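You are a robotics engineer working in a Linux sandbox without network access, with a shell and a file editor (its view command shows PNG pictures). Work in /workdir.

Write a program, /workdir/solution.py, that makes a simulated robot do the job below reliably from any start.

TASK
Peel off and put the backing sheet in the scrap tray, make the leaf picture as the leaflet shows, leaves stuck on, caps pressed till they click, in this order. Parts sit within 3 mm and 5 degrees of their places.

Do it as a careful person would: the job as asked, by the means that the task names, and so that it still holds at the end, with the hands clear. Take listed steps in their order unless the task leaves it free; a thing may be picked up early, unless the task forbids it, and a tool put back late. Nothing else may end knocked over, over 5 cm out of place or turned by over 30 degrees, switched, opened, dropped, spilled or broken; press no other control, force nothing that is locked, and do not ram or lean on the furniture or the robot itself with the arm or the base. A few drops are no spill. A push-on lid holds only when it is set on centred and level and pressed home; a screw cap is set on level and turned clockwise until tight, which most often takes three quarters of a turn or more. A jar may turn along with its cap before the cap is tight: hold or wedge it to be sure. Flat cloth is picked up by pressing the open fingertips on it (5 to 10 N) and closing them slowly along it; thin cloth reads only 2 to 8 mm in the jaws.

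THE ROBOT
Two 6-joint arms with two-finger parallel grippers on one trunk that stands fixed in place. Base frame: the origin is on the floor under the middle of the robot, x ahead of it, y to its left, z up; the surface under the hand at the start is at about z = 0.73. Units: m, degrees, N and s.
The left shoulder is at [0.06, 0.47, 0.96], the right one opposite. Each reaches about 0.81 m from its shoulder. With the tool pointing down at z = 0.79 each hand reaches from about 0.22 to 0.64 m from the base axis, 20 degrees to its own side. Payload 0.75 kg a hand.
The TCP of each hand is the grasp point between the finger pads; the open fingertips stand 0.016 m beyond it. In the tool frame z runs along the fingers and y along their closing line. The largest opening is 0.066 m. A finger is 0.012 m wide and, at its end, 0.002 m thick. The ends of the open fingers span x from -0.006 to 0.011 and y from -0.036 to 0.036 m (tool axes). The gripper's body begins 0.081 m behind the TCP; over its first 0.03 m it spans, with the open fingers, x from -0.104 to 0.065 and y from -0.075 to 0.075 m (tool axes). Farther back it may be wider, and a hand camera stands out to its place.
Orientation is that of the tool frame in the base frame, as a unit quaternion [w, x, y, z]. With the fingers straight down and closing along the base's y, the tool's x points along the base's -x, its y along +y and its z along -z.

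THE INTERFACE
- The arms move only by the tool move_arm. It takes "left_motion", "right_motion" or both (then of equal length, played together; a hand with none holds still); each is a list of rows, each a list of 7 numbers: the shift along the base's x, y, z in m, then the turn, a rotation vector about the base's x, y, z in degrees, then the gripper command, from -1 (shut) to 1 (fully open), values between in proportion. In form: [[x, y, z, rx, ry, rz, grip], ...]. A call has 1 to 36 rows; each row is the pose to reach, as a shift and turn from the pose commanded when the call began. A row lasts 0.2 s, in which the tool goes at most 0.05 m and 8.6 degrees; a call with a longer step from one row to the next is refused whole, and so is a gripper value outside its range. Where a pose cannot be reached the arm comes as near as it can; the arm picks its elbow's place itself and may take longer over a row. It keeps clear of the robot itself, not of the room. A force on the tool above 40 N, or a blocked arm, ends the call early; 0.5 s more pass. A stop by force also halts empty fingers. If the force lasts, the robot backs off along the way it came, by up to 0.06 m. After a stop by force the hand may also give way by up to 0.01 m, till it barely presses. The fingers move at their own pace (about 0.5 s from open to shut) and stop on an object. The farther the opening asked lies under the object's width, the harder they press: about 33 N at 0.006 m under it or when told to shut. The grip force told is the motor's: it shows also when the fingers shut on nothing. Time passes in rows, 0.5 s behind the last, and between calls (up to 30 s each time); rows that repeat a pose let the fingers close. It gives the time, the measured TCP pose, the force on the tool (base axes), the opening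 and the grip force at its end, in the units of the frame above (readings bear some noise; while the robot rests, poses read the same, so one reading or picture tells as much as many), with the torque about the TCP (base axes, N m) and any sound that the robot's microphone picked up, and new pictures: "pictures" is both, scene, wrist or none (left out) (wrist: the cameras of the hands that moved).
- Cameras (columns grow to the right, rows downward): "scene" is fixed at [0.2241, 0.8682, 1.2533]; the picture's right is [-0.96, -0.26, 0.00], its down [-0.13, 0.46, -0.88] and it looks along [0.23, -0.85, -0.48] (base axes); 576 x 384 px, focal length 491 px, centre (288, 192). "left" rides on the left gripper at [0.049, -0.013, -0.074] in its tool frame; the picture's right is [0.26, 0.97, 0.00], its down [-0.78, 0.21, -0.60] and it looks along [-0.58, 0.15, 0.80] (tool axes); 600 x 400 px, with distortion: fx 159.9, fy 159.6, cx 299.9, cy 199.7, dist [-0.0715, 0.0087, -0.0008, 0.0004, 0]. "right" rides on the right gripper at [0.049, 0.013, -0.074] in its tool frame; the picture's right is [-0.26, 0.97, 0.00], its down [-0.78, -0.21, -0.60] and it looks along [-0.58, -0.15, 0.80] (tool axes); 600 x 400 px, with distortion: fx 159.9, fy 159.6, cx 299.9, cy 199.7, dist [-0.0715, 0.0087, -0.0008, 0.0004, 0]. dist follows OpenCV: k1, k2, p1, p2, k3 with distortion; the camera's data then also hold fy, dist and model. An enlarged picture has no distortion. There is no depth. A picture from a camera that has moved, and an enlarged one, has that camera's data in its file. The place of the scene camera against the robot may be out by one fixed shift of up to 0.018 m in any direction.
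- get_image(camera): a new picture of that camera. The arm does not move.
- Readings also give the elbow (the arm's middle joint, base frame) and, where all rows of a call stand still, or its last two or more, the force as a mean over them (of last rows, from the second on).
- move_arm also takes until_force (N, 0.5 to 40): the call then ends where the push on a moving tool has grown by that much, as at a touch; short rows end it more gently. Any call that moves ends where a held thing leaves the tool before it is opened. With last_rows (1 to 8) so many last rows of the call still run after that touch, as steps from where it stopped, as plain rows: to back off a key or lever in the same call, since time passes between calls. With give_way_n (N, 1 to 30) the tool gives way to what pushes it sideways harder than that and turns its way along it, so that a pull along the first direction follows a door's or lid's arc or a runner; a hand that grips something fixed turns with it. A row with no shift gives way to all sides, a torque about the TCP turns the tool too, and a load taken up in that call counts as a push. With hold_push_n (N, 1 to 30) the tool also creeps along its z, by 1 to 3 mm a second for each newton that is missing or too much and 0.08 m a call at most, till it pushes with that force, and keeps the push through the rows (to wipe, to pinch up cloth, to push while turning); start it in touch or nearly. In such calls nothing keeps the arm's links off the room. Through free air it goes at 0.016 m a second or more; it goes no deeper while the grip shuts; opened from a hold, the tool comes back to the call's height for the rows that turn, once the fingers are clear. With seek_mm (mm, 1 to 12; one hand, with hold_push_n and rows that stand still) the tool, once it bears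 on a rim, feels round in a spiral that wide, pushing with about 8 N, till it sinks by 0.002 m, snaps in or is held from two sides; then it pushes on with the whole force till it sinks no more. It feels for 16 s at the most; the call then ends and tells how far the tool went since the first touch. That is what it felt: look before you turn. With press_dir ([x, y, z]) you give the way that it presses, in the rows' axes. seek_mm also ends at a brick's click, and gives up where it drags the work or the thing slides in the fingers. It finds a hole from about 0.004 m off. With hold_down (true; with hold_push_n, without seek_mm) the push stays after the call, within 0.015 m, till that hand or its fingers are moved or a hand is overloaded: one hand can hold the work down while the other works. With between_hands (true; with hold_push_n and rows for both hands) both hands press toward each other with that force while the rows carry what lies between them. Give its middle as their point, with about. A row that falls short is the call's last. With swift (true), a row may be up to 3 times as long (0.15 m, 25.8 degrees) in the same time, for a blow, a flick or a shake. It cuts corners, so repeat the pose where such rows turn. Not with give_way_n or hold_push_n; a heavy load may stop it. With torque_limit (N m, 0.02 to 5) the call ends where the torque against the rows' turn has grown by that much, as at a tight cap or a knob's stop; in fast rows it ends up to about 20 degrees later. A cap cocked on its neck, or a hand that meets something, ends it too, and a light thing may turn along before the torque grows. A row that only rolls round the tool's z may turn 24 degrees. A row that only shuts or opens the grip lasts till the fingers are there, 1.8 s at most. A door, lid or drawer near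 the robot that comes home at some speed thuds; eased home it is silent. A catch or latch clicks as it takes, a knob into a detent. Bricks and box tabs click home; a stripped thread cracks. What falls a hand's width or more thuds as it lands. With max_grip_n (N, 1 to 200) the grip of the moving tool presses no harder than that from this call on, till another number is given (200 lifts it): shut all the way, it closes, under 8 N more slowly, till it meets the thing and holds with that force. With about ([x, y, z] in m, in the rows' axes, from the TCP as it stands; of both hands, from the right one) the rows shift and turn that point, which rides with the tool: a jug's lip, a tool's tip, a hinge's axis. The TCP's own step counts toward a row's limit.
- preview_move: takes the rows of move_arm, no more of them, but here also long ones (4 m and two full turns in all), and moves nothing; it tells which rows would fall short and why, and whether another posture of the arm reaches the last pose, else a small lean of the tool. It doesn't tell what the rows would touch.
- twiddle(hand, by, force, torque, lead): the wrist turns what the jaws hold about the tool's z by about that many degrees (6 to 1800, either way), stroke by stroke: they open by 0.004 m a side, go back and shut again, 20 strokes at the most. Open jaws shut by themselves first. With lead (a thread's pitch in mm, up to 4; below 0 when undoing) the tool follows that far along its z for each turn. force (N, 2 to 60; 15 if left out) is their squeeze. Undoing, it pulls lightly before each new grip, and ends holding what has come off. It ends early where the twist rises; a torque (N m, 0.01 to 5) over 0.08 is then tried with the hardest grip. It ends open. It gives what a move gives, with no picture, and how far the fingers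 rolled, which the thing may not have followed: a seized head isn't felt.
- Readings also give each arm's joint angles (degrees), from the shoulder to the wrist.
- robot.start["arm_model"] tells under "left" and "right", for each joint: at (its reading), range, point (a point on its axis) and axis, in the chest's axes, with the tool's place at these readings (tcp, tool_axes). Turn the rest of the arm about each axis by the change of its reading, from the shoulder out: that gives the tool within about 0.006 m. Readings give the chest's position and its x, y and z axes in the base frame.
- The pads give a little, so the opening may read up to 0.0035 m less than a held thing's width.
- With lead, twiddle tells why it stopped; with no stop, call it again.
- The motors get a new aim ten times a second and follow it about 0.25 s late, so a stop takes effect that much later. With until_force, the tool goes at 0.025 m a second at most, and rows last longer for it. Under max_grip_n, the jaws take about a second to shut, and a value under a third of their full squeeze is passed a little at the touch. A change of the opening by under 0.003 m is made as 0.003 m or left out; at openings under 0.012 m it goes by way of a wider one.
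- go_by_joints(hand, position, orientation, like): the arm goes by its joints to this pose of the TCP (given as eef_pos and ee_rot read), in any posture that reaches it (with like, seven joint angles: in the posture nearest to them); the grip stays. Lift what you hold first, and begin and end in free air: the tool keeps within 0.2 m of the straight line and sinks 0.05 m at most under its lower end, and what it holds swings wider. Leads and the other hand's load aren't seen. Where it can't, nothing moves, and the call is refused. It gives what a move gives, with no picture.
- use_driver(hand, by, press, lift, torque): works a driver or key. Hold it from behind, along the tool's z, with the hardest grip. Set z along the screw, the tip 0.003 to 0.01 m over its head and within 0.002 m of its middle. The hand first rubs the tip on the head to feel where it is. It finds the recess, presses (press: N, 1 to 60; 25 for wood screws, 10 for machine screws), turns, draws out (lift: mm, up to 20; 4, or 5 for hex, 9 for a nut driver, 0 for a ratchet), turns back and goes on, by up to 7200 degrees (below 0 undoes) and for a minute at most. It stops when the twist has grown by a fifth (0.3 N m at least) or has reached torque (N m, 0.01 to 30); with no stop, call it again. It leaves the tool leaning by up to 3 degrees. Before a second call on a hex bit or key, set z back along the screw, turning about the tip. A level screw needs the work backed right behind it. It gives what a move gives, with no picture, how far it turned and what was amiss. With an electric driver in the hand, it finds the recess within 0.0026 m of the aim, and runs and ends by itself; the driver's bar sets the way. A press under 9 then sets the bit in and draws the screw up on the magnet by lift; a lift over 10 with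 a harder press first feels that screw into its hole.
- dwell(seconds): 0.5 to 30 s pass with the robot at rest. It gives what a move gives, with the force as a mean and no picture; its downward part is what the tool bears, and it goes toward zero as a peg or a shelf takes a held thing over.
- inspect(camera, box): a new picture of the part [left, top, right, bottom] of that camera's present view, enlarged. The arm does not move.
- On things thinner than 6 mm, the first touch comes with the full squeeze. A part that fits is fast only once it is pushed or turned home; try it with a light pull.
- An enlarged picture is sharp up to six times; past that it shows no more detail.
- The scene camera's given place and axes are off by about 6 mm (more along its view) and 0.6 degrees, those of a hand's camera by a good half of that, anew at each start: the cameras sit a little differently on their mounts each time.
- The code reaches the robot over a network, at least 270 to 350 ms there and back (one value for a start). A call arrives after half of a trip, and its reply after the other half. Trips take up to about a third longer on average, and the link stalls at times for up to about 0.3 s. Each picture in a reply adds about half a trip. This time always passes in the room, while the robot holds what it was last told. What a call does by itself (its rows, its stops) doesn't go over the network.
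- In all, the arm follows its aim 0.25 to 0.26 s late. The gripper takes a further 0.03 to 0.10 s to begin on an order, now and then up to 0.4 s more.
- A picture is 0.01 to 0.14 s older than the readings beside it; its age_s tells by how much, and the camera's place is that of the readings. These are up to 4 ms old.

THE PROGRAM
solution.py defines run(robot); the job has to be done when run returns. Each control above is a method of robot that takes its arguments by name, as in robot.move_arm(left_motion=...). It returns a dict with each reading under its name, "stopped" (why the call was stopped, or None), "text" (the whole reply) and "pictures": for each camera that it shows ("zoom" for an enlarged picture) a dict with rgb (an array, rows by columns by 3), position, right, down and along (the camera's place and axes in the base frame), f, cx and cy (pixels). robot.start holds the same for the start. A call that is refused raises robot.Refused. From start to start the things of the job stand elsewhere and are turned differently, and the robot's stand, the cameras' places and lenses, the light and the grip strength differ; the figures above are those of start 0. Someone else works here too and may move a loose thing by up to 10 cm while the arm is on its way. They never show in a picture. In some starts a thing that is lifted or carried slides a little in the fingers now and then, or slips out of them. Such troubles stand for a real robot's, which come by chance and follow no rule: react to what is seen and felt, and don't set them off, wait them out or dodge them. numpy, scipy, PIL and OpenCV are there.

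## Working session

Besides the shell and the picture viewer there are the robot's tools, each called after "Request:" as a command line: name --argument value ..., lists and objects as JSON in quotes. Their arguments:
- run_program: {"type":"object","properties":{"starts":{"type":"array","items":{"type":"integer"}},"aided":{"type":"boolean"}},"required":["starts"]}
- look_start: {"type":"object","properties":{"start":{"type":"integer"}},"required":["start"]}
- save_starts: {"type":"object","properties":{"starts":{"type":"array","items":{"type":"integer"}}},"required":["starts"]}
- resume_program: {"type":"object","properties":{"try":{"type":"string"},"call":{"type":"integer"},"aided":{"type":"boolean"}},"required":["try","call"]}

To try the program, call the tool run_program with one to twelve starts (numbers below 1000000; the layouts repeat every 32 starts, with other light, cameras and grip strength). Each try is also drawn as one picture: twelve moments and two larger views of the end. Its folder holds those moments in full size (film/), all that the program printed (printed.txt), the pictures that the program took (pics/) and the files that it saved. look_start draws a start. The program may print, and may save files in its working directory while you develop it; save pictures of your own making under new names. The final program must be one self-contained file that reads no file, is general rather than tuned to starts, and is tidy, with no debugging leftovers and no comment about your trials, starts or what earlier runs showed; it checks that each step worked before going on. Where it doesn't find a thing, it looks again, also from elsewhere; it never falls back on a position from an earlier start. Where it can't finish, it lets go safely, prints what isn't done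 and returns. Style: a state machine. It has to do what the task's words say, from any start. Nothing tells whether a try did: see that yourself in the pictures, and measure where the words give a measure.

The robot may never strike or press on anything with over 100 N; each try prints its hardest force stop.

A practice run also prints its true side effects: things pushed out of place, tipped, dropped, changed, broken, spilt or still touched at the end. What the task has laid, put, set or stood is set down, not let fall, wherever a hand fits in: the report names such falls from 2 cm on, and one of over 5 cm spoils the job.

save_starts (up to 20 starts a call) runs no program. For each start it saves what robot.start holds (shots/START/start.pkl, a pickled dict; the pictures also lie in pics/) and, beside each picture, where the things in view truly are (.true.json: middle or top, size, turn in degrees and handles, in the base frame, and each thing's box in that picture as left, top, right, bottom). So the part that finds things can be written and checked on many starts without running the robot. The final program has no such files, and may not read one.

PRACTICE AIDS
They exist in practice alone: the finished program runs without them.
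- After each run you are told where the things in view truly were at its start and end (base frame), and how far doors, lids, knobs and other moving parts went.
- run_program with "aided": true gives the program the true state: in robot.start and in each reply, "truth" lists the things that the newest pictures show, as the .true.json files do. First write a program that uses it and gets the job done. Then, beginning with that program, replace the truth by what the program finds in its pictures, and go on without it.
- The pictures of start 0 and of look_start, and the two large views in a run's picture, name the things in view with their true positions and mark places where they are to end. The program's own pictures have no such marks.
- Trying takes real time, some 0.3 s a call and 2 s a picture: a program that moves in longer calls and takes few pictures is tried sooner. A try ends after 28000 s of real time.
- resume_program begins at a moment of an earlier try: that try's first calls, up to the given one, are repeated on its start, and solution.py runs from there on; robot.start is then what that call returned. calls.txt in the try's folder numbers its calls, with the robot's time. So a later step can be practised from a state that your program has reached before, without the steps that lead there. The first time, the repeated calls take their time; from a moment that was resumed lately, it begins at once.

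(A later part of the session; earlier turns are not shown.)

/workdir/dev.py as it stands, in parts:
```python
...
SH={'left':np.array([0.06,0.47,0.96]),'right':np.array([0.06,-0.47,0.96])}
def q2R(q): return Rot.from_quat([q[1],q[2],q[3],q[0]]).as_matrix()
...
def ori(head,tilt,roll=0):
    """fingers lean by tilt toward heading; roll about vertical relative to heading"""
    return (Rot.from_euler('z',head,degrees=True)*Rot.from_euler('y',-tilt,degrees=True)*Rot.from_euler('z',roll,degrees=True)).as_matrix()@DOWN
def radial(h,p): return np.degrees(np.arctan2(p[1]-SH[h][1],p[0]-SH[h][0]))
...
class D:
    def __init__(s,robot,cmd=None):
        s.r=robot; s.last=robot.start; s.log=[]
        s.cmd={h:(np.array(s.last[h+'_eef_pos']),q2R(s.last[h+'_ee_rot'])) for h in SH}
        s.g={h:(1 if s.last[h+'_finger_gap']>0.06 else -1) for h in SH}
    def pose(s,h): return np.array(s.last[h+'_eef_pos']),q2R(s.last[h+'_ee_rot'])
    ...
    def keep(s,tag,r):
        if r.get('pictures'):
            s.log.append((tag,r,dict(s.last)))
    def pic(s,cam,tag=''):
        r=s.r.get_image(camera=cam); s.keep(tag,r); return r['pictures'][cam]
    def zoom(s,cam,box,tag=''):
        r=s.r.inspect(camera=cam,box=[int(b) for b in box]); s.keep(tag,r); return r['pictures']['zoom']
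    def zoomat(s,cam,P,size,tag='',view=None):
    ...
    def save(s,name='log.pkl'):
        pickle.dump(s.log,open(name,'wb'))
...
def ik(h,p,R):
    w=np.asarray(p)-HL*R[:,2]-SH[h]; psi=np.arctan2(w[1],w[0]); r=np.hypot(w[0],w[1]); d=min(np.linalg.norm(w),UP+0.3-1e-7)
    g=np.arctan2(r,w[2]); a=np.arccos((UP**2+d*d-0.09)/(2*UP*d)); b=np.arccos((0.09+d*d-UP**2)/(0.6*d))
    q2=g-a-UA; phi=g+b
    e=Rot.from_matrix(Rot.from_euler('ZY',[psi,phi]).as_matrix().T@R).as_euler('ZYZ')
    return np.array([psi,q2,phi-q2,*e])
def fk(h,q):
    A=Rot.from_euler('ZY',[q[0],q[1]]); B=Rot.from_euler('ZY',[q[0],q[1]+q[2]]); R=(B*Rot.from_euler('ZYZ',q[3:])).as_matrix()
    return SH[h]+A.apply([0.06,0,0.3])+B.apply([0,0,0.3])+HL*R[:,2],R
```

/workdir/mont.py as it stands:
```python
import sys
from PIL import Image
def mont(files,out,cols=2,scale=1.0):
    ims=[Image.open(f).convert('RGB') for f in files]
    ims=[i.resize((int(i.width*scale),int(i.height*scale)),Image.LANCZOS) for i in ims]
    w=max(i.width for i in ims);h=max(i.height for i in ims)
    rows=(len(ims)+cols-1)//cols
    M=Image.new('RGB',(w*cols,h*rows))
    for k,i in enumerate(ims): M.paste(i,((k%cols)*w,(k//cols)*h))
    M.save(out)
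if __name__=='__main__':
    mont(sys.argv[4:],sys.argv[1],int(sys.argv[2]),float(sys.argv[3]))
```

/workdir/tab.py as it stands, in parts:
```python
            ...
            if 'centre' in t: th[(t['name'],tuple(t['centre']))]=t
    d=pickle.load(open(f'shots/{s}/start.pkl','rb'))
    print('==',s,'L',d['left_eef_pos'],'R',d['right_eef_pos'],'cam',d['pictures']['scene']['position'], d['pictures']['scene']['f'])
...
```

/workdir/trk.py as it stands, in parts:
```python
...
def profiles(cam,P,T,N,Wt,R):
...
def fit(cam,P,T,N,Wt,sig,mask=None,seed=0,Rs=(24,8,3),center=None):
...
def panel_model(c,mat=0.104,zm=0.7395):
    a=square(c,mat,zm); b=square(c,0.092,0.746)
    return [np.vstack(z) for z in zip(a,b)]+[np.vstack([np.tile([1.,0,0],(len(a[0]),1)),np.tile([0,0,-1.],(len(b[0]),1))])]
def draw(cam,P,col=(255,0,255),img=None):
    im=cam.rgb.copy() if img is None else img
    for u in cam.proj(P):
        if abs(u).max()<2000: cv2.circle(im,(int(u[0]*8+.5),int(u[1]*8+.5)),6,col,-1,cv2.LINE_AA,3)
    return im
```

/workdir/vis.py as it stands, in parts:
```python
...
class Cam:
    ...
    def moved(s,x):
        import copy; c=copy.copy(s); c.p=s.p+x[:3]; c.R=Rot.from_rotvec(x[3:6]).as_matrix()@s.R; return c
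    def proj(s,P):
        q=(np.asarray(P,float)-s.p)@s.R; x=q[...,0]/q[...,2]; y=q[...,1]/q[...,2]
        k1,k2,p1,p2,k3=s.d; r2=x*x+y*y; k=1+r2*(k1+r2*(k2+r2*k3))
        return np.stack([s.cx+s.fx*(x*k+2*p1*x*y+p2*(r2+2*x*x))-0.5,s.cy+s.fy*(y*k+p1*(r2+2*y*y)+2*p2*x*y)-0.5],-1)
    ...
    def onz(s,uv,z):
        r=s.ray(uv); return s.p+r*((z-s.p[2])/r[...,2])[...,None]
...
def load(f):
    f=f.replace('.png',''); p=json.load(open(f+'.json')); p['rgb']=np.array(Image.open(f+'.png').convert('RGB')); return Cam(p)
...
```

```bash
cd /workdir; cat > fing.py <<'E'
from trk import *
import dev
np.set_printoptions(precision=2,suppress=True,linewidth=200)
def toolcam(pic,r,h):
    c=Cam(pic); R=dev.q2R(r[h+'_ee_rot']); p=np.array(r[h+'_eef_pos'])
    return c,(c.p-p)@R,R.T@c.R
NOM={}
for h in ('left','right'):
    ps=[];Rs=[]
    for s in range(32):
        d=pickle.load(open(f'shots/{s}/start.pkl','rb')); c,p,R=toolcam(d['pictures'][h],d,h); ps.append(p);Rs.append(R)
    NOM[h]=(np.mean(ps,0),Rot.from_matrix(Rs).mean().as_matrix())
    print(h,NOM[h][0]*1e3,np.std(ps,0)*1e3,np.array2string(NOM[h][1].T,precision=4),c.fx,c.d)
def tc(pic,h):
    c=Cam(pic); c.p,c.R=NOM[h]; return c
def model(g,gap,n=12,L=0.03):
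    xa,xb,y0,t,ka,ky,kb,kby=g; P=[];T=[];N=[]; zt=0.016
    for sg in (1,-1):
        y=gap/2+y0
        def seg(a,b,nn,lo,hi,k):
            a=np.array(a)*[1,sg,1];b=np.array(b)*[1,sg,1]; u=np.linspace(lo,hi,k)[:,None]
            P.append(a+(b-a)*u);T.append(np.tile(b-a,(k,1))/np.linalg.norm(b-a));N.append(np.tile(np.array(nn)*[1,sg,1],(k,1)))
        seg((xa,y,zt),(xb,y,zt),(0,-0.7,0.7),0.2,0.8,6)
        seg((xb,y,zt),(xb-kb*L,y+kby*L,zt-L),(-0.5,-1,0),0.1,1,n)
        seg((xa,y+t,zt),(xa+ka*L,y+t+ky*L,zt-L),(1,0.5,0.5),0.08,0.8,n)
    return np.vstack(P),np.vstack(T),np.vstack(N)
if __name__=='__main__':
    data=[]
    for s in (1,6,7):
        k=0
        for tag,r,last in pickle.load(open(f'runs/006_start{s}/log.pkl','rb')):
            if tag=='fing':
                h='left' if k<4 else 'right'; k+=1
                if last[h+'_finger_gap']>0.01: data.append(((s,h),tc(r['pictures']['zoom'],h),last[h+'_finger_gap']))
    c=data[0][1]
    for uv in ((126,176),(125,228),(467,260),(449,300)): print(c.onz(uv,0.016)*1e3)
    for s in range(32):
        d=pickle.load(open(f'shots/{s}/start.pkl','rb'))
        for h in NOM: data.append(((s,h),tc(d['pictures'][h],h),d[h+'_finger_gap']))
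    keys=sorted({d[0] for d in data}); g=np.array([0.006,-0.005,0,0.0015,0.25,0.55,0.15,0]); X={k:np.zeros(6) for k in keys}
    sig=np.array([.002]*3+[.004]*3)
    for it in range(4):
        obs=[]
        for k,c,gap in data:
            P,T,N=model(g,gap); W=np.tile([1/3]*3,(len(P),1))
            c0=c.moved(X[k])
            c2,x,sc,n,rms,C=fit(c0,P,T,N,W,sig*(2 if it==0 else 0.5),Rs=(int(c.fx/160*(9 if it<2 else 4)),4))
            uv,nn,s,gr=profiles(c2,P,T,N,W,4 if c.fx<200 else 10 if it<2 else 4); i=np.clip(gr.argmax(1),1,len(s)-2); j=np.arange(len(i))
            a,b,e=gr[j,i-1],gr[j,i],gr[j,i+1]; pos=s[i]+np.clip(0.25*(a-e)/(a-2*b+e-1e-9),-.5,.5)
            obs.append((k,c,gap,uv+nn*pos[:,None],nn,b>0.4))
        def res(v):
            r=[]
            for k,c,gap,uv,nn,ok in obs:
                x=v[8+6*keys.index(k):][:6]; r.append(((c.moved(x).proj(model(v[:8],gap)[0])-uv)*nn).sum(1)[ok]/0.3)
            return np.concatenate(r+[v[8:]/np.tile(sig,len(keys))*0.5])
        v=np.r_[g,np.concatenate([X[k] for k in keys])]
        from scipy.sparse import lil_matrix
        S=lil_matrix((len(res(v)),len(v))); i=0
        for k,c,gap,uv,nn,ok in obs: S[i:i+ok.sum(),:8]=1; S[i:i+ok.sum(),8+6*keys.index(k):14+6*keys.index(k)]=1; i+=ok.sum()
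        for j in range(len(v)-8): S[i+j,8+j]=1
        from scipy.optimize._numdiff import approx_derivative
        for _ in range(6):
            r=res(v); J=approx_derivative(res,v,abs_step=1e-6,method='2-point',sparsity=S).toarray(); w=1/(1+(r/2)**2); w[i:]=1
            v=v-np.linalg.solve((J*w[:,None]).T@J,(J*w[:,None]).T@r)
        g=v[:8]; X={k:v[8+6*i:][:6] for i,k in enumerate(keys)}
        A=np.array(list(X.values()))
        print(g[:4]*1e3,g[4:],np.median(abs(r))*0.3,'mean',A.mean(0)*1e3,'std',A.std(0)*1e3)
    print(g.tolist())
    for s in (1,6,7): print(s,X[s,'left']*1e3,X[s,'right']*1e3)
    Image.fromarray(np.vstack([np.hstack([draw(c.moved(X[k]),model(g,gap)[0]) for k,c,gap in data[i:i+3]]) for i in (0,9)])).save('/tmp/m.png')
E
python3 fing.py
```

```text
left [ 48.57 -12.82 -73.92] [0.55 0.54 0.45] [[ 0.2563  0.9666 -0.0004]
 [-0.7758  0.2054 -0.5966]
 [-0.5766  0.1532  0.8025]] 159.9 [-0.07  0.01 -0.    0.    0.  ]
right [ 48.6   12.97 -74.06] [0.45 0.52 0.14] [[-0.2565  0.9665  0.0004]
 [-0.7759 -0.2057 -0.5965]
 [-0.5764 -0.1533  0.8026]] 159.9 [-0.07  0.01 -0.    0.    0.  ]
[  9.52 -35.02  16.  ]
[ -0.97 -34.62  16.  ]
[ 9.6  32.62 16.  ]
[-0.23 33.23 16.  ]
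[ 7.89 -1.77 -0.01  2.03] [0.22 0.35 0.33 0.09] 0.1277840242574106 mean [ 0.   -0.07 -0.37 -0.81  0.31  0.59] std [2.63 1.73 2.8  4.42 5.61 8.14]
[ 8.08 -1.57 -0.07  2.11] [0.21 0.41 0.34 0.09] 0.10761858224741705 mean [ 0.   -0.09  0.01 -1.06  0.16  0.81] std [2.81 1.78 3.09 4.43 4.34 7.57]
[ 8.16 -1.47 -0.07  2.18] [0.21 0.42 0.34 0.09] 0.10643574670145538 mean [ 0.   -0.12  0.23 -0.9   0.12  0.65] std [2.92 1.87 3.31 4.31 3.96 7.34]
[ 8.19 -1.43 -0.07  2.19] [0.21 0.42 0.34 0.09] 0.10432972450363875 mean [ 0.   -0.17  0.34 -1.03  0.13  0.36] std [2.98 1.91 3.35 4.27 3.76 7.29]
[0.00819102533791642, -0.0014327560124298042, -7.106280238830474e-05, 0.002186081692933847, 0.20688724911008302, 0.4240314128025311, 0.3448293449679869, 0.0933784360365594]
1 [-2.04  1.35  2.15  0.77 -1.72  3.37] [-0.74 -3.58  3.17  2.5  -1.74  1.68]
6 [ 0.43 -0.6   4.53 -3.45  8.78  1.51] [ 0.87 -0.93 -2.6   0.47 -0.96  1.1 ]
7 [ 0.21  2.09  5.58 -3.74  5.94 -4.42] [ 2.15 -0.68 -4.2   0.1  -2.72  3.84]
```

View /tmp/m.png

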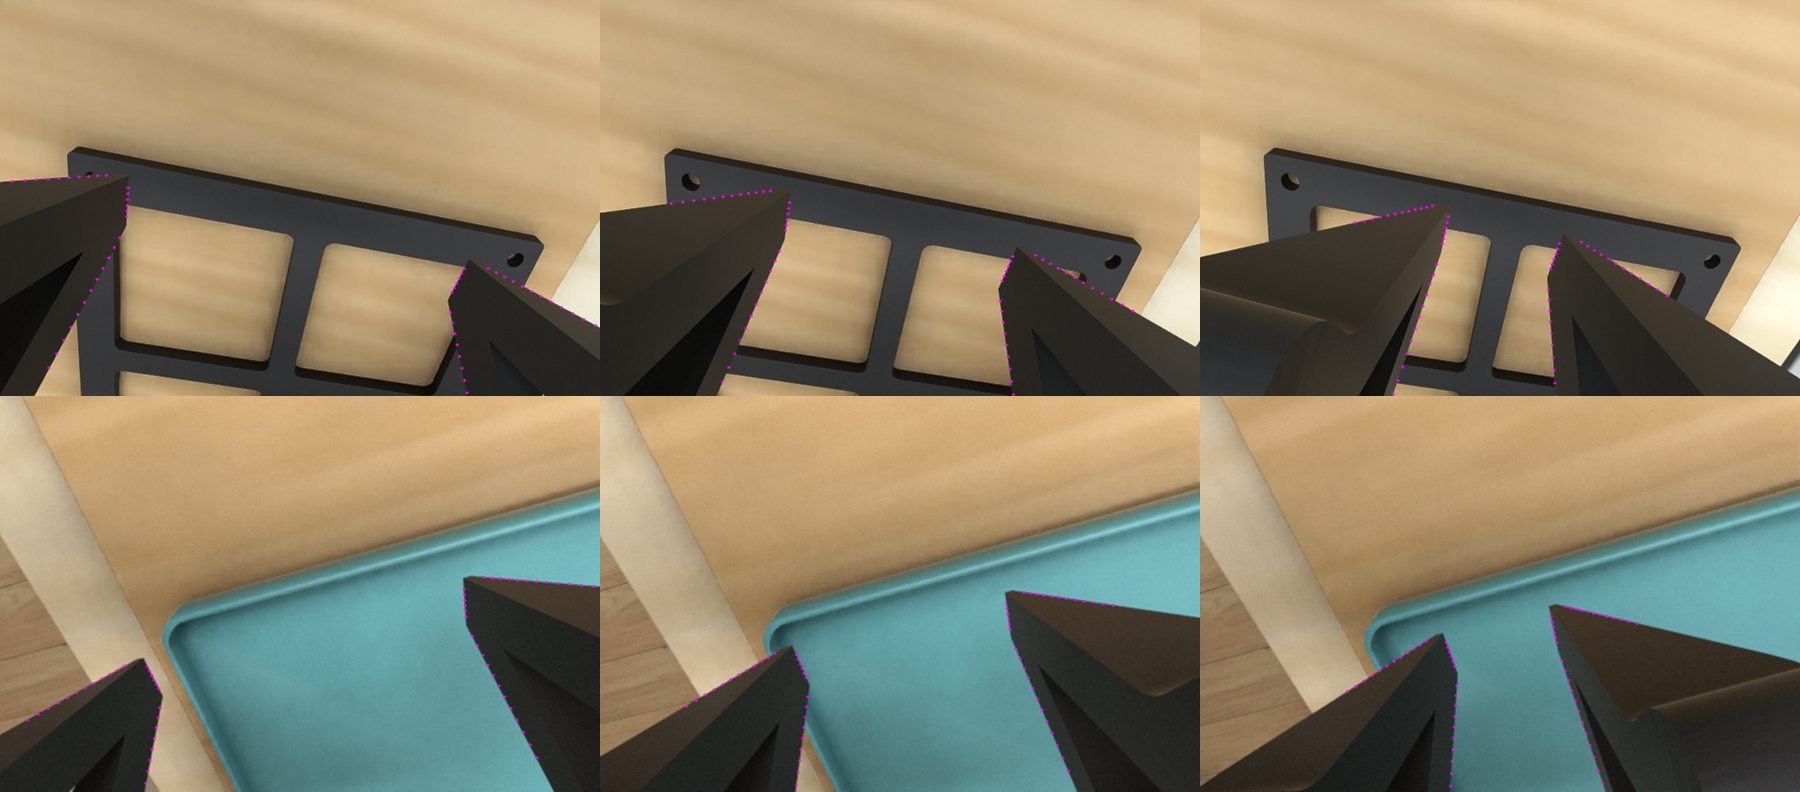

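```bash
cd /workdir; python3 - <<'E'
import json,glob
for s in range(32):
    th={}
    for c in ['scene','left','right']:
        for t in json.load(open(f'shots/{s}/pics/000_{c}.true.json'))['things']:
            if t['name']=='corner cap' and (t['tilt'] or t['centre'][2] not in (0.745,0.736)): th[tuple(t['centre'])]=t
    for t in th.values(): print(s,{k:v for k,v in t.items() if k not in('name','box')})
E
cat > dev2.py <<'E'
import sys; sys.path.insert(0,'/workdir')
from trk import *
MASKS=pickle.load(open('/workdir/masks.pkl','rb'))
G=[0.00819,-0.00143,0,0.00219,0.207,0.424,0.345,0.093]
def fmodel(gap,n=12,L=0.03):
    xa,xb,y0,t,ka,ky,kb,kby=G; P=[];T=[];N=[]; zt=0.016
    for sg in (1,-1):
        y=gap/2+y0
        def seg(a,b,nn,lo,hi,k):
            a=np.array(a)*[1,sg,1];b=np.array(b)*[1,sg,1]; u=np.linspace(lo,hi,k)[:,None]
            P.append(a+(b-a)*u);T.append(np.tile(b-a,(k,1))/np.linalg.norm(b-a));N.append(np.tile(np.array(nn)*[1,sg,1],(k,1)))
        seg((xa,y,zt),(xb,y,zt),(0,-0.7,0.7),0.2,0.8,6)
        seg((xb,y,zt),(xb-kb*L,y+kby*L,zt-L),(-0.5,-1,0),0.1,1,n)
        seg((xa,y+t,zt),(xa+ka*L,y+t+ky*L,zt-L),(1,0.5,0.5),0.08,0.8,n)
    return np.vstack(P),np.vstack(T),np.vstack(N)
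def nom(h):
    s=1 if h=='left' else -1
    u,_,v=np.linalg.svd(np.array([[0.2564*s,0.9666,0],[-0.7758,0.2056*s,-0.5966],[-0.5765,0.1533*s,0.8025]]).T)
    return np.array([0.0486,-0.0129*s,-0.074]),u@v
BAND=np.radians([0.35,1.4,0.55,0.5,0.5,0.8])
def pr(*a): print(*a,file=open('out.txt','a'))
class D2(D):
    def __init__(s,robot,P):
        super().__init__(robot); s.P=np.array(P); s.corr={h:(np.zeros(3),np.eye(3)) for h in SH}; s.mount={h:nom(h) for h in SH}; s.dir={h:np.zeros(6) for h in SH}
    def calib(s,h):
        c=Cam(s.zoom(h,[210,100,390,220],'fing')); c.p,c.R=nom(h); P,T,N=fmodel(s.last[h+'_finger_gap'])
        c2,x,sc,n,rms,C=fit(c,P,T,N,np.full((len(P),3),1/3),np.array([.003]*3+[.004]*3),Rs=(40,10,3))
        s.mount[h]=(c2.p,c2.R); pr('mount',h,np.round(x*1e3,1),sc,n,rms)
    def true(s,h):
        p,R=s.pose(h); return p+s.corr[h][0],s.corr[h][1]@R
    def toread(s,h,p,R): return np.array(p)-s.corr[h][0],s.corr[h][1].T@R
    def cam(s,h,pic):
        c=Cam(pic); p,R=s.true(h); c.p=p+R@s.mount[h][0]; c.R=R@s.mount[h][1]; return c
    def fix(s,h,first=False,M=None):
        c=s.cam(h,s.pic(h,'fix')); M=M or panel_model(s.P); tcp=s.true(h)[0]
        c2,x,sc,n,rms,C=fit(c,*M,np.array([.008]*3+[.06]*3) if first else np.array([.003]*3+[.02]*3),MASKS[h],center=tcp,Rs=(24,8,3) if first else (8,3))
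        s.corr[h]=(s.corr[h][0]+x[:3],Rot.from_rotvec(x[3:]).as_matrix()@s.corr[h][1])
        pr('fix',h,np.round(x[:3]*1e3,1),np.round(np.degrees(x[3:]),1),'corr',np.round(s.corr[h][0]*1e3,1),int(sc),n,round(rms,2))
    def go(s,h,p,R,**kw):
        q0=ik(h,*s.cmd[h]); r=super().go(h,p,R,**kw); dq=ik(h,p,R)-q0
        s.dir[h]=np.where(abs(dq)>BAND,np.sign(dq),s.dir[h]); return r
    def tgo(s,h,p,R,**kw): return s.go(h,*s.toread(h,p,R),**kw)
    def settle(s,h,p,R,tol=0.0007,n=10):
        pt,Rt=s.toread(h,p,R); qt=ik(h,pt,Rt); es=[]
        for k in range(n):
            pm,Rm=s.pose(h); e=qt-ik(h,pm,Rm); es.append(round(np.linalg.norm(pt-pm)*1e3,1))
            if np.linalg.norm(pt-pm)<tol and np.degrees(Rot.from_matrix(Rt@Rm.T).magnitude())<0.6: break
            act=abs(e)>np.radians([.04,.05,.05,.15,.1,.25]); sg=np.sign(e)
            dq=np.where(act,0.8*e+0.6*BAND*(sg-s.dir[h])/2,0); nd=np.where(act,sg,s.dir[h])
            s.go(h,*fk(h,ik(h,*s.cmd[h])+dq),tag='   settle'); s.dir[h]=nd
        pr('settle',es)
    def state(s): pickle.dump((s.cmd,s.g,s.corr,s.mount,s.dir),open('state_%07.1f.pkl'%s.last['time_s'],'wb'))
    def restore(s,f): s.cmd,s.g,s.corr,s.mount,s.dir=pickle.load(open(f,'rb'))
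TIP=np.array([0.0034,0,0.016])
E
cat > exp.py <<'E'
def run(robot):
    P=np.array([0.51,0.022,0.746]); d=D2(robot,P); h='right'
    p=[0.25,0.35,0.95]; d.go('left',p,ori(radial('left',p),0))
    p=[0.38,-0.2,0.86]; d.go(h,p,ori(0,0)); d.calib(h)
    R=ori(-45,0); tab=P+[-0.0558,-0.0558,0]
    d.go(h,tab+[0,0,0.10],R,grip=0); d.fix(h,True)
    d.tgo(h,tab+[0,0,0.06],R); d.fix(h)
    p=tab+[0,0,0.010]-R@TIP
    d.tgo(h,p,R); d.settle(h,p,R); d.fix(h)
    d.zoomat('scene',P+[0,0,0.03],0.25,'s')
    d.go(h,*d.cmd[h],grip=-1,hold=2,pictures='wrist',tag='shut'); d.state()
    for k in range(1,9):
        q=p+np.array([0.004,0.004,0.02])*k
        d.tgo(h,q,ori(-45,0) if k<3 else Rot.from_rotvec(np.array([1,-1,0])/2**.5*np.radians(5*(k-2))).as_matrix()@R,v=0.005,tag='peel')
        if k%2==0: d.zoomat('scene',P+[0,0,0.08],0.32,'s')
    d.state(); d.save()
E
cat dev.py dev2.py exp.py > solution.py
```

```text
4 {'centre': [0.368, 0.451, 0.736], 'size': [0.015, 0.015, 0.012], 'yaw': 170.0, 'tilt': 180, 'foot_top_z': [0.73, 0.742]}
4 {'centre': [0.263, -0.034, 0.737], 'size': [0.015, 0.015, 0.012], 'yaw': 96.0, 'tilt': 88, 'foot_top_z': [0.727, 0.748]}
6 {'centre': [0.261, 0.114, 0.737], 'size': [0.015, 0.015, 0.012], 'yaw': 83.0, 'tilt': 88, 'foot_top_z': [0.727, 0.748]}
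12 {'centre': [0.216, -0.24, 0.739], 'size': [0.015, 0.015, 0.012], 'yaw': -33.0, 'tilt': 34, 'foot_top_z': [0.728, 0.749]}
23 {'centre': [0.26, -0.018, 0.737], 'size': [0.015, 0.015, 0.012], 'yaw': 85.0, 'tilt': 88, 'foot_top_z': [0.727, 0.748]}
28 {'centre': [0.206, -0.113, 0.736], 'size': [0.015, 0.015, 0.012], 'yaw': -60.0, 'tilt': 180, 'foot_top_z': [0.73, 0.742]}
29 {'centre': [0.216, 0.108, 0.739], 'size': [0.015, 0.015, 0.012], 'yaw': 63.0, 'tilt': 34, 'foot_top_z': [0.728, 0.749]}
```

Request:
run_program --starts '[1]'

```text
start 1: the program ran to its end; ended at 35 s after 27 calls; force stops 0; side effects: panel backing is still touched; picture: runs/009_start1/film.png
truly, at the start (base frame, m): backing sheet middle [0.51, 0.022, 0.761], turned -90.0 degrees; scrap tray top [0.51, -0.223, 0.743], turned -90.0 degrees; inked leaf middle [0.34, 0.067, 0.75], turned -102.0 degrees; inked leaf middle [0.34, 0.157, 0.75], turned -75.0 degrees; inked leaf middle [0.34, -0.113, 0.75], turned -82.0 degrees; inked leaf middle [0.34, -0.023, 0.75], turned -110.0 degrees; window frame middle [0.51, 0.272, 0.743], turned -88.0 degrees; corner cap middle [0.296, 0.395, 0.736], turned 39.0 degrees; corner cap middle [0.282, 0.346, 0.745], turned 40.0 degrees; corner cap middle [0.282, -0.037, 0.745], turned -29.0 degrees; corner cap middle [0.386, -0.296, 0.745], turned 148.0 degrees; picture work board middle [0.45, 0.022, 0.738], turned -90.0 degrees; foil panel middle [0.51, 0.022, 0.751], turned -90.0 degrees; scrap tray middle [0.51, -0.223, 0.749], turned -90.0 degrees
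truly, at the end (base frame, m): backing sheet middle [0.532, 0.047, 0.956], turned -84.0 degrees; inked leaf middle [0.34, 0.067, 0.75], turned -102.0 degrees; inked leaf middle [0.34, 0.157, 0.75], turned -75.0 degrees; inked leaf middle [0.34, -0.113, 0.75], turned -82.0 degrees; inked leaf middle [0.34, -0.023, 0.75], turned -110.0 degrees; window frame middle [0.51, 0.272, 0.743], turned -88.0 degrees; corner cap middle [0.296, 0.395, 0.736], turned 39.0 degrees; corner cap middle [0.282, 0.346, 0.745], turned 40.0 degrees; corner cap middle [0.282, -0.037, 0.745], turned -29.0 degrees; corner cap middle [0.386, -0.296, 0.745], turned 148.0 degrees; foil panel middle [0.508, 0.021, 0.751], turned -90.0 degrees; picture work board middle [0.45, 0.022, 0.738], turned -90.0 degrees; scrap tray middle [0.51, -0.223, 0.749], turned -90.0 degrees; leaf picture leaflet middle [0.759, -0.03, 0.863], turned -96.0 degrees; leaf pane middle [0.446, 0.508, 0.739], turned 0.0 degrees; leaf pane middle [0.443, 0.592, 0.739], turned -94.0 degrees
```

```bash
cd /workdir; r=runs/009_start1; grep -v '   settle' $r/out.txt | sed 's/ q \[[^]]*\]//' | cut -c1-220; ls $r; python3 mont.py /tmp/m.png 3 1 $(ls $r/pics/*.png | tail -7)
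```

```text
 left t 1.9 pos [0.2516 0.3497 0.9563] err [ 1.6 -0.3  6.3] rerr [-0.5  0.5  0. ] F [6.9, -4.0, 1.7] gap 0.066 0.1  
 right t 4.2 pos [ 0.3788 -0.2011  0.8678] err [-1.2 -1.1  7.8] rerr [ 0.7 -0.3 -0.3] F [1.7, 1.3, 4.1] gap 0.066 0.1  
mount right [-0.7 -3.6  2.7  0.8 -0.6  1.2] 39.31909087735153 52 0.23521963615046082
 right t 7.0 pos [ 0.4518 -0.0402  0.845 ] err [-2.4 -6.4 -1. ] rerr [-0.4 -0.2  0.1] F [-13.6, -14.8, -0.4] gap 0.033 0.1  
fix right [ 1.   3.4 -3.1] [-1.8 -3.9 -0.2] corr [ 1.   3.4 -3.1] 132 234 0.29
 right t 8.5 pos [ 0.4492 -0.038   0.8138] err [-4.  -0.8  4.7] rerr [-0.2 -0.9  0.2] F [2.7, 2.5, 2.9] gap 0.033 0.1  
fix right [-1.3 -0.6 -1.7] [-0.2  0.6  0.3] corr [-0.2  2.7 -4.8] 106 206 0.3
 right t 10.4 pos [ 0.4526 -0.041   0.7794] err [-4.2 -2.1  2.6] rerr [-0.2 -0.5 -0.2] F [4.6, 4.2, 2.8] gap 0.033 0.1  
settle [np.float64(5.4), np.float64(3.6), np.float64(2.0), np.float64(1.7), np.float64(0.2)]
fix right [-1.2 -2.2 -2.4] [ 0.2 -0.8  0.2] corr [-1.4  0.6 -7.2] 73 130 0.22
shut right t 17.8 pos [ 0.4563 -0.0389  0.7771] err [-2.3 -6.8 -1.1] rerr [-0.5 -0.2 -0.2] F [-14.1, -15.1, 1.9] gap 0.0 31.9  
peel right t 19.8 pos [ 0.4595 -0.0368  0.7983] err [-2.5 -4.  -0.9] rerr [-0.4 -0.1  0.1] F [-16.9, -17.0, 1.6] gap 0.0 31.2  
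peel right t 21.6 pos [ 0.4633 -0.0327  0.8173] err [-2.7 -3.9 -1.9] rerr [-0.4 -0.1  0.1] F [-12.3, -13.2, 1.6] gap 0.0 30.9  
peel right t 23.9 pos [ 0.4667 -0.0307  0.8214] err [ -3.3  -5.9 -17.8] rerr [-1.8  0.8 -0.3] F [10.3, 11.1, -4.6] gap 0.0 30.9  
peel right t 25.8 pos [ 0.4706 -0.0259  0.8411] err [ -3.4  -5.1 -18.1] rerr [-1.8  0.8 -0.4] F [17.4, 18.0, -1.8] gap 0.0 31.4  
peel right t 28.2 pos [ 0.4761 -0.0215  0.8622] err [ -1.9  -4.7 -17. ] rerr [-1.7  0.6 -0.4] F [19.0, 18.3, -0.9] gap 0.0 31.2  
peel right t 30.2 pos [ 0.4809 -0.0174  0.8813] err [ -1.1  -4.6 -17.9] rerr [-1.6  0.6 -0.3] F [16.7, 16.7, -1.5] gap 0.0 31.3  
peel right t 32.5 pos [ 0.4853 -0.0129  0.9012] err [ -0.7  -4.1 -18. ] rerr [-1.5  0.8 -0.3] F [15.2, 17.3, -0.4] gap 0.0 31.1  
peel right t 34.4 pos [ 0.4887 -0.0078  0.922 ] err [ -1.3  -3.  -17.2] rerr [-1.5  0.7 -0.5] F [15.6, 16.4, 0.1] gap 0.0 30.9  
calls.txt
film
film.png
log.pkl
out.txt
pics
printed.txt
solution.py
state_00017.8.pkl
state_00034.4.pkl
```

View /tmp/m.png

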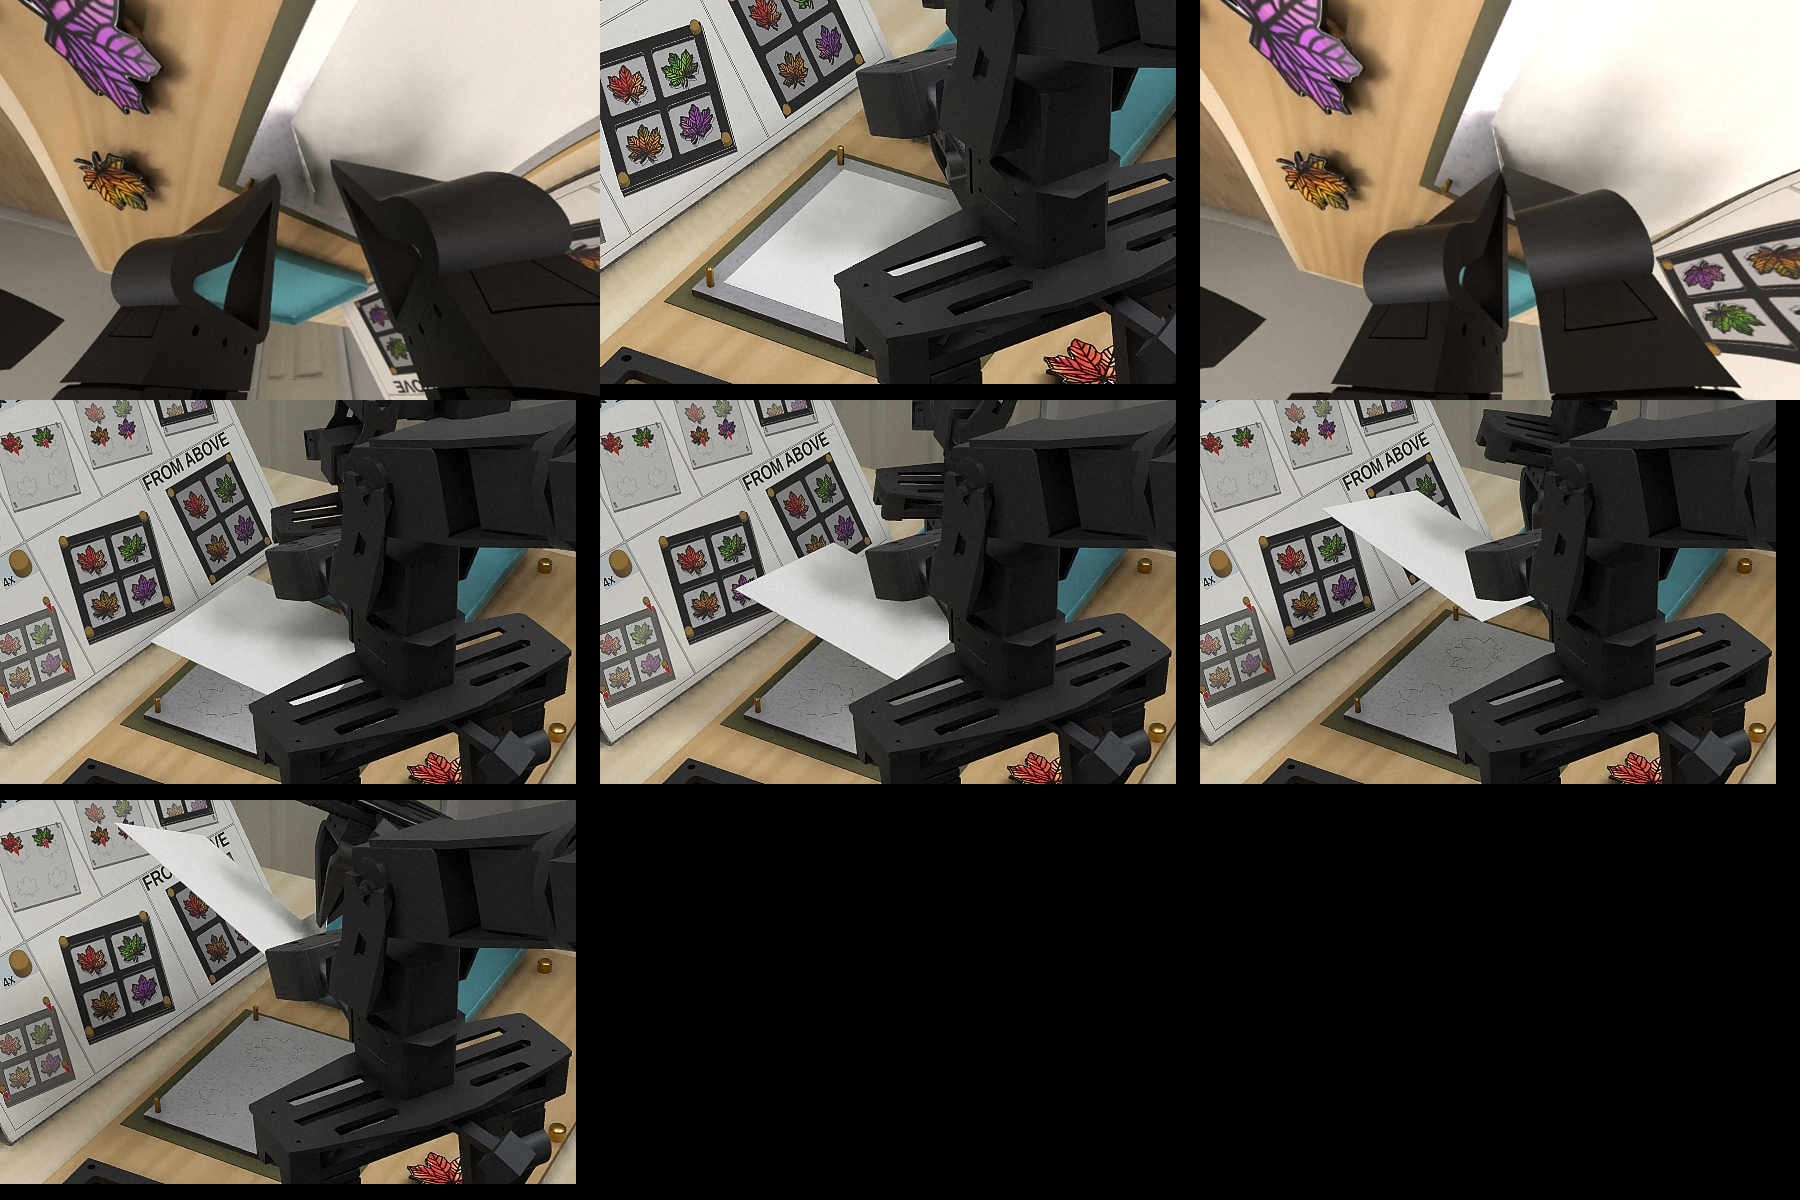

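```bash
cd /workdir; cat >> dev2.py <<'E'
def tru(r,*names):
    T=r.get('truth') or []
    if isinstance(T,dict): T=T.get('things',T)
    return [(t['name'][:7],t['centre'],t['yaw'],t['tilt']) for t in T if 'centre' in t and any(n in t['name'] for n in names)]
E
sed -i 's/es.append(round(np.linalg.norm(pt-pm)\*1e3,1))/es.append(round(float(np.linalg.norm(pt-pm))*1e3,1))/' dev2.py
cat > exp.py <<'E'
def run(robot):
    P=np.array([0.51,0.022,0.746]); d=D2(robot,P); h='right'
    p=[0.20,0.50,1.05]; d.go('left',[0.3,0.55,1.0],ori(20,0))
    p=[0.38,-0.2,0.86]; d.go(h,p,ori(0,0)); d.calib(h)
    R=ori(-45,0); tab=P+[-0.0558,-0.0558,0]
    d.go(h,tab+[0,0,0.10],R,grip=0); d.fix(h,True)
    d.zoomat('scene',tab+[0,0,0.015],0.06,'tab'); d.zoomat(h,tab+[0,0,0.015],0.08,'tab')
    d.tgo(h,tab+[0,0,0.06],R); d.fix(h)
    p=tab+[0,0,0.010]-R@TIP
    d.tgo(h,p,R); d.settle(h,p,R); d.fix(h); d.settle(h,p,R)
    d.go(h,*d.cmd[h],grip=-1,hold=2,pictures='scene',tag='shut'); pr(tru(d.last,'back','foil'))
    p0,R0=d.cmd[h]
    for k in range(1,9):
        d.go(h,p0+[0,0,0.003*k],R0,tag='peel',pictures='scene');  pr(tru(d.last,'back','foil'))
    d.tgo(h,p+[0,0,0.05],R)
    d.tgo(h,p+[0,-0.245,0.05],R,pictures='both'); pr(tru(d.last,'back','foil'))
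    d.tgo(h,p+[0,-0.245,0.012],R,pictures='scene'); pr(tru(d.last,'back','foil'))
    d.settle(h,p+[0,-0.245,-0.001],R,0.002); pr(tru(robot.get_image(camera='scene'),'back'))
    d.go(h,*d.cmd[h],grip=-0.5,hold=2,pictures='scene'); pr(tru(d.last,'back','foil'))
    d.tgo(h,p+[0,-0.245,0.12],R,pictures='scene'); pr(tru(d.last,'back','foil'))
    d.go(h,[0.3,-0.45,0.95],ori(0,0),grip=1)
    h='left'; d.go(h,[0.38,0.2,0.87],ori(0,0)); d.calib(h); d.state()
    for k,(p,R) in enumerate([([0.50,0.04,0.88],ori(-45,20,45)),([0.52,0.06,0.84],ori(-45,22,45)),([0.48,0.06,0.88],ori(-45,10,0)),([0.50,0.13,0.86],ori(-45,5,-40))]):
        d.go(h,p,R); d.fix(h,k==0); d.zoomat(h,P,0.24,'panel')
        for a in (1,-1):
            for b in (1,-1): d.zoomat(h,P+[0.041*a,0.041*b,0],0.10,'outline')
    d.go(h,[0.3,0.55,1.0],ori(20,0)); d.zoomat('scene',P,0.17,'panel')
    d.state(); d.save()
E
cat dev.py dev2.py exp.py > solution.py
```

```text
(no output)
```

Request:
run_program --starts '[1]' --aided true

```text
start 1: the program ran to its end; ended at 79 s after 73 calls; force stops 0; side effects: none; picture: runs/010_start1/film.png
truly, at the start (base frame, m): backing sheet middle [0.51, 0.022, 0.761], turned -90.0 degrees; scrap tray top [0.51, -0.223, 0.743], turned -90.0 degrees; inked leaf middle [0.34, 0.067, 0.75], turned -102.0 degrees; inked leaf middle [0.34, 0.157, 0.75], turned -75.0 degrees; inked leaf middle [0.34, -0.113, 0.75], turned -82.0 degrees; inked leaf middle [0.34, -0.023, 0.75], turned -110.0 degrees; window frame middle [0.51, 0.272, 0.743], turned -88.0 degrees; corner cap middle [0.296, 0.395, 0.736], turned 39.0 degrees; corner cap middle [0.282, 0.346, 0.745], turned 40.0 degrees; corner cap middle [0.282, -0.037, 0.745], turned -29.0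 degrees; corner cap middle [0.386, -0.296, 0.745], turned 148.0 degrees; picture work board middle [0.45, 0.022, 0.738], turned -90.0 degrees; foil panel middle [0.51, 0.022, 0.751], turned -90.0 degrees; scrap tray middle [0.51, -0.223, 0.749], turned -90.0 degrees
truly, at the end (base frame, m): backing sheet middle [0.51, -0.223, 0.758], turned -89.0 degrees; scrap tray top [0.51, -0.223, 0.743], turned -90.0 degrees; inked leaf middle [0.34, 0.067, 0.75], turned -102.0 degrees; inked leaf middle [0.34, 0.157, 0.75], turned -75.0 degrees; inked leaf middle [0.34, -0.113, 0.75], turned -82.0 degrees; inked leaf middle [0.34, -0.023, 0.75], turned -110.0 degrees; window frame middle [0.51, 0.272, 0.743], turned -88.0 degrees; corner cap middle [0.296, 0.395, 0.736], turned 39.0 degrees; corner cap middle [0.282, 0.346, 0.745], turned 40.0 degrees; corner cap middle [0.282, -0.037, 0.745], turned -29.0 degrees; corner cap middle [0.386, -0.296, 0.745], turned 148.0 degrees; leaf pane middle [0.446, 0.508, 0.739], turned 0.0 degrees; leaf pane middle [0.545, 0.574, 0.739], turned 38.0 degrees; leaf pane middle [0.551, 0.497, 0.739], turned 144.0 degrees; scrap tray middle [0.51, -0.223, 0.749], turned -90.0 degrees
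```

```bash
cd /workdir; r=$(ls -d runs/* | tail -1); grep -v '   settle' $r/out.txt | sed 's/ q \[[^]]*\]//; s/rerr \[[^]]*\]//' | cut -c1-150 | sed -n '9,50p'; ls $r; python3 mont.py /tmp/m.png 4 0.8 $(ls $r/pics/*zoom.png | sed -n '2,3p;5,14p;20p;25p')
```

```text
settle [6.9, 5.8, 1.8, 2.7, 3.5, 1.4, 2.0, 2.4, 2.0, 0.7]
fix right [-1.1 -2.6 -2.6] [ 0.1 -0.6  0.2] corr [-1.5  0.6 -7. ] 73 131 0.23
settle [3.7, 6.5, 1.8, 0.4]
shut right t 26.9 pos [ 0.458  -0.0374  0.7794] err [-4.3 -4.2 -0.8]  F [-16.0, -17.3, 1.8] gap 0.0 31.3  
[('backing', [0.51, 0.02, 0.773], -90.0, 9), ('foil pa', [0.511, 0.021, 0.751], -91.0, 0)]
peel right t 28.1 pos [ 0.4583 -0.0377  0.7806] err [-4.  -4.5 -2.6]  F [-16.0, -16.0, 0.6] gap 0.0 31.3  
[('backing', [0.51, 0.02, 0.774], -90.0, 9), ('foil pa', [0.511, 0.021, 0.751], -91.0, 0)]
peel right t 29.4 pos [ 0.4578 -0.0382  0.7808] err [-4.5 -5.  -5.4]  F [-10.2, -10.4, -0.5] gap 0.0 31.2  
[('backing', [0.51, 0.02, 0.774], -90.0, 9), ('foil pa', [0.511, 0.021, 0.751], -91.0, 0)]
peel right t 30.5 pos [ 0.4574 -0.0385  0.7816] err [-4.9 -5.3 -7.6]  F [-8.7, -8.8, -1.4] gap 0.0 31.1  
[('backing', [0.509, 0.019, 0.775], -90.0, 8), ('foil pa', [0.511, 0.021, 0.751], -91.0, 0)]
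peel right t 31.7 pos [ 0.4564 -0.0392  0.7819] err [ -5.9  -6.  -10.3]  F [-8.3, -8.8, -1.7] gap 0.0 31.4  
[('backing', [0.509, 0.018, 0.775], -91.0, 8), ('foil pa', [0.511, 0.021, 0.751], -91.0, 0)]
peel right t 33.0 pos [ 0.4574 -0.0382  0.7872] err [-4.9 -5.  -8. ]  F [-10.6, -11.5, -1.1] gap 0.0 31.1  
[('backing', [0.51, 0.02, 0.78], -91.0, 8), ('foil pa', [0.511, 0.021, 0.751], -91.0, 0)]
peel right t 34.2 pos [ 0.4572 -0.0384  0.7874] err [ -5.1  -5.2 -10.8]  F [-2.3, -0.4, -2.3] gap 0.0 31.4  
[('backing', [0.51, 0.019, 0.78], -91.0, 8), ('foil pa', [0.511, 0.021, 0.751], -91.0, 0)]
peel right t 35.5 pos [ 0.4565 -0.0389  0.7888] err [ -5.8  -5.7 -12.4]  F [-4.3, -4.8, -2.6] gap 0.0 31.7  
[('backing', [0.509, 0.019, 0.781], -91.0, 8), ('foil pa', [0.511, 0.021, 0.751], -91.0, 0)]
peel right t 36.7 pos [ 0.457  -0.0388  0.7912] err [ -5.3  -5.6 -13. ]  F [-6.8, -7.3, -3.7] gap 0.0 31.5  
[('backing', [0.509, 0.019, 0.784], -91.0, 8), ('foil pa', [0.511, 0.021, 0.751], -91.0, 0)]
 right t 38.0 pos [ 0.4556 -0.0423  0.8131] err [ -2.5  -5.5 -15.9]  F [19.5, 20.1, -4.1] gap 0.0 30.9  
 right t 40.3 pos [ 0.4529 -0.285   0.8226] err [-5.2 -3.2 -6.4]  F [11.8, 5.5, -3.5] gap 0.0 30.8  
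[('backing', [0.505, -0.228, 0.815], -89.0, 7), ('foil pa', [0.511, 0.021, 0.751], -91.0, 0)]
 right t 41.6 pos [ 0.4552 -0.2849  0.7966] err [-2.9 -3.1  5.6]  F [1.4, 1.5, 2.8] gap 0.0 30.7  
[('backing', [0.506, -0.227, 0.79], -88.0, 8), ('foil pa', [0.511, 0.021, 0.751], -91.0, 0)]
settle [19.1, 4.6, 1.3]
[('backing', [0.51, -0.223, 0.77], -88.0, 7)]
 right t 46.0 pos [ 0.4597 -0.2807  0.7775] err [-5.1 -4.6  1.7]  F [-7.3, -3.9, 2.2] gap 0.0159 0.1  
[('backing', [0.512, -0.221, 0.758], -89.0, 0), ('foil pa', [0.511, 0.021, 0.751], -91.0, 0)]
 right t 47.8 pos [ 0.4527 -0.2834  0.8909] err [-5.4 -1.6 -8.1]  F [-0.4, 0.6, -6.7] gap 0.0159 0.0  
[('backing', [0.51, -0.223, 0.758], -89.0, 0), ('foil pa', [0.511, 0.021, 0.751], -91.0, 0)]
 right t 50.4 pos [ 0.3002 -0.4496  0.9567] err [0.2 0.4 6.7]  F [7.8, 1.2, 0.7] gap 0.0655 0.1  
 left t 53.2 pos [0.3755 0.204  0.8741] err [-4.5  4.   4.1]  F [-6.8, 7.7, 0.0] gap 0.066 0.2  
mount left [-2.1  1.   1.8 -1.5 -0.9  0.7] 31.673378816421085 54 0.2513839752595039
 left t 55.8 pos [0.4968 0.0459 0.8763] err [-3.2  5.9 -3.7]  F [-11.7, 11.4, -0.5] gap 0.066 0.0  
fix left [-0.6  5.6 -2. ] [ 0.5  0.5 -0.9] corr [-0.6  5.6 -2. ] 163 271 0.3
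 left t 60.1 pos [0.5186 0.0616 0.843 ] err [-1.4  1.6  3. ]  F [1.9, -2.6, 4.0] gap 0.066 0.0  
fix left [-0.4  0.7  0.1] [-0.   0.1  0. ] corr [-0.9  6.3 -1.9] 146 214 0.21
 left t 65.6 pos [0.4774 0.0625 0.8737] err [-2.6  2.5 -6.3]  F [-11.2, 10.8, -2.1] gap 0.066 0.1  
fix left [ 2.1 -1.6  0.4] [-0.7  0.7 -1. ] corr [ 1.2  4.7 -1.5] 204 319 0.24
 left t 70.9 pos [0.496  0.1311 0.8458] err [ -4.    1.1 -14.2]  F [11.1, -8.6, -4.5] gap 0.066 0.0  
calls.txt
film
film.png
log.pkl
out.txt
pics
printed.txt
solution.py
state_00053.2.pkl
state_00078.1.pkl
```

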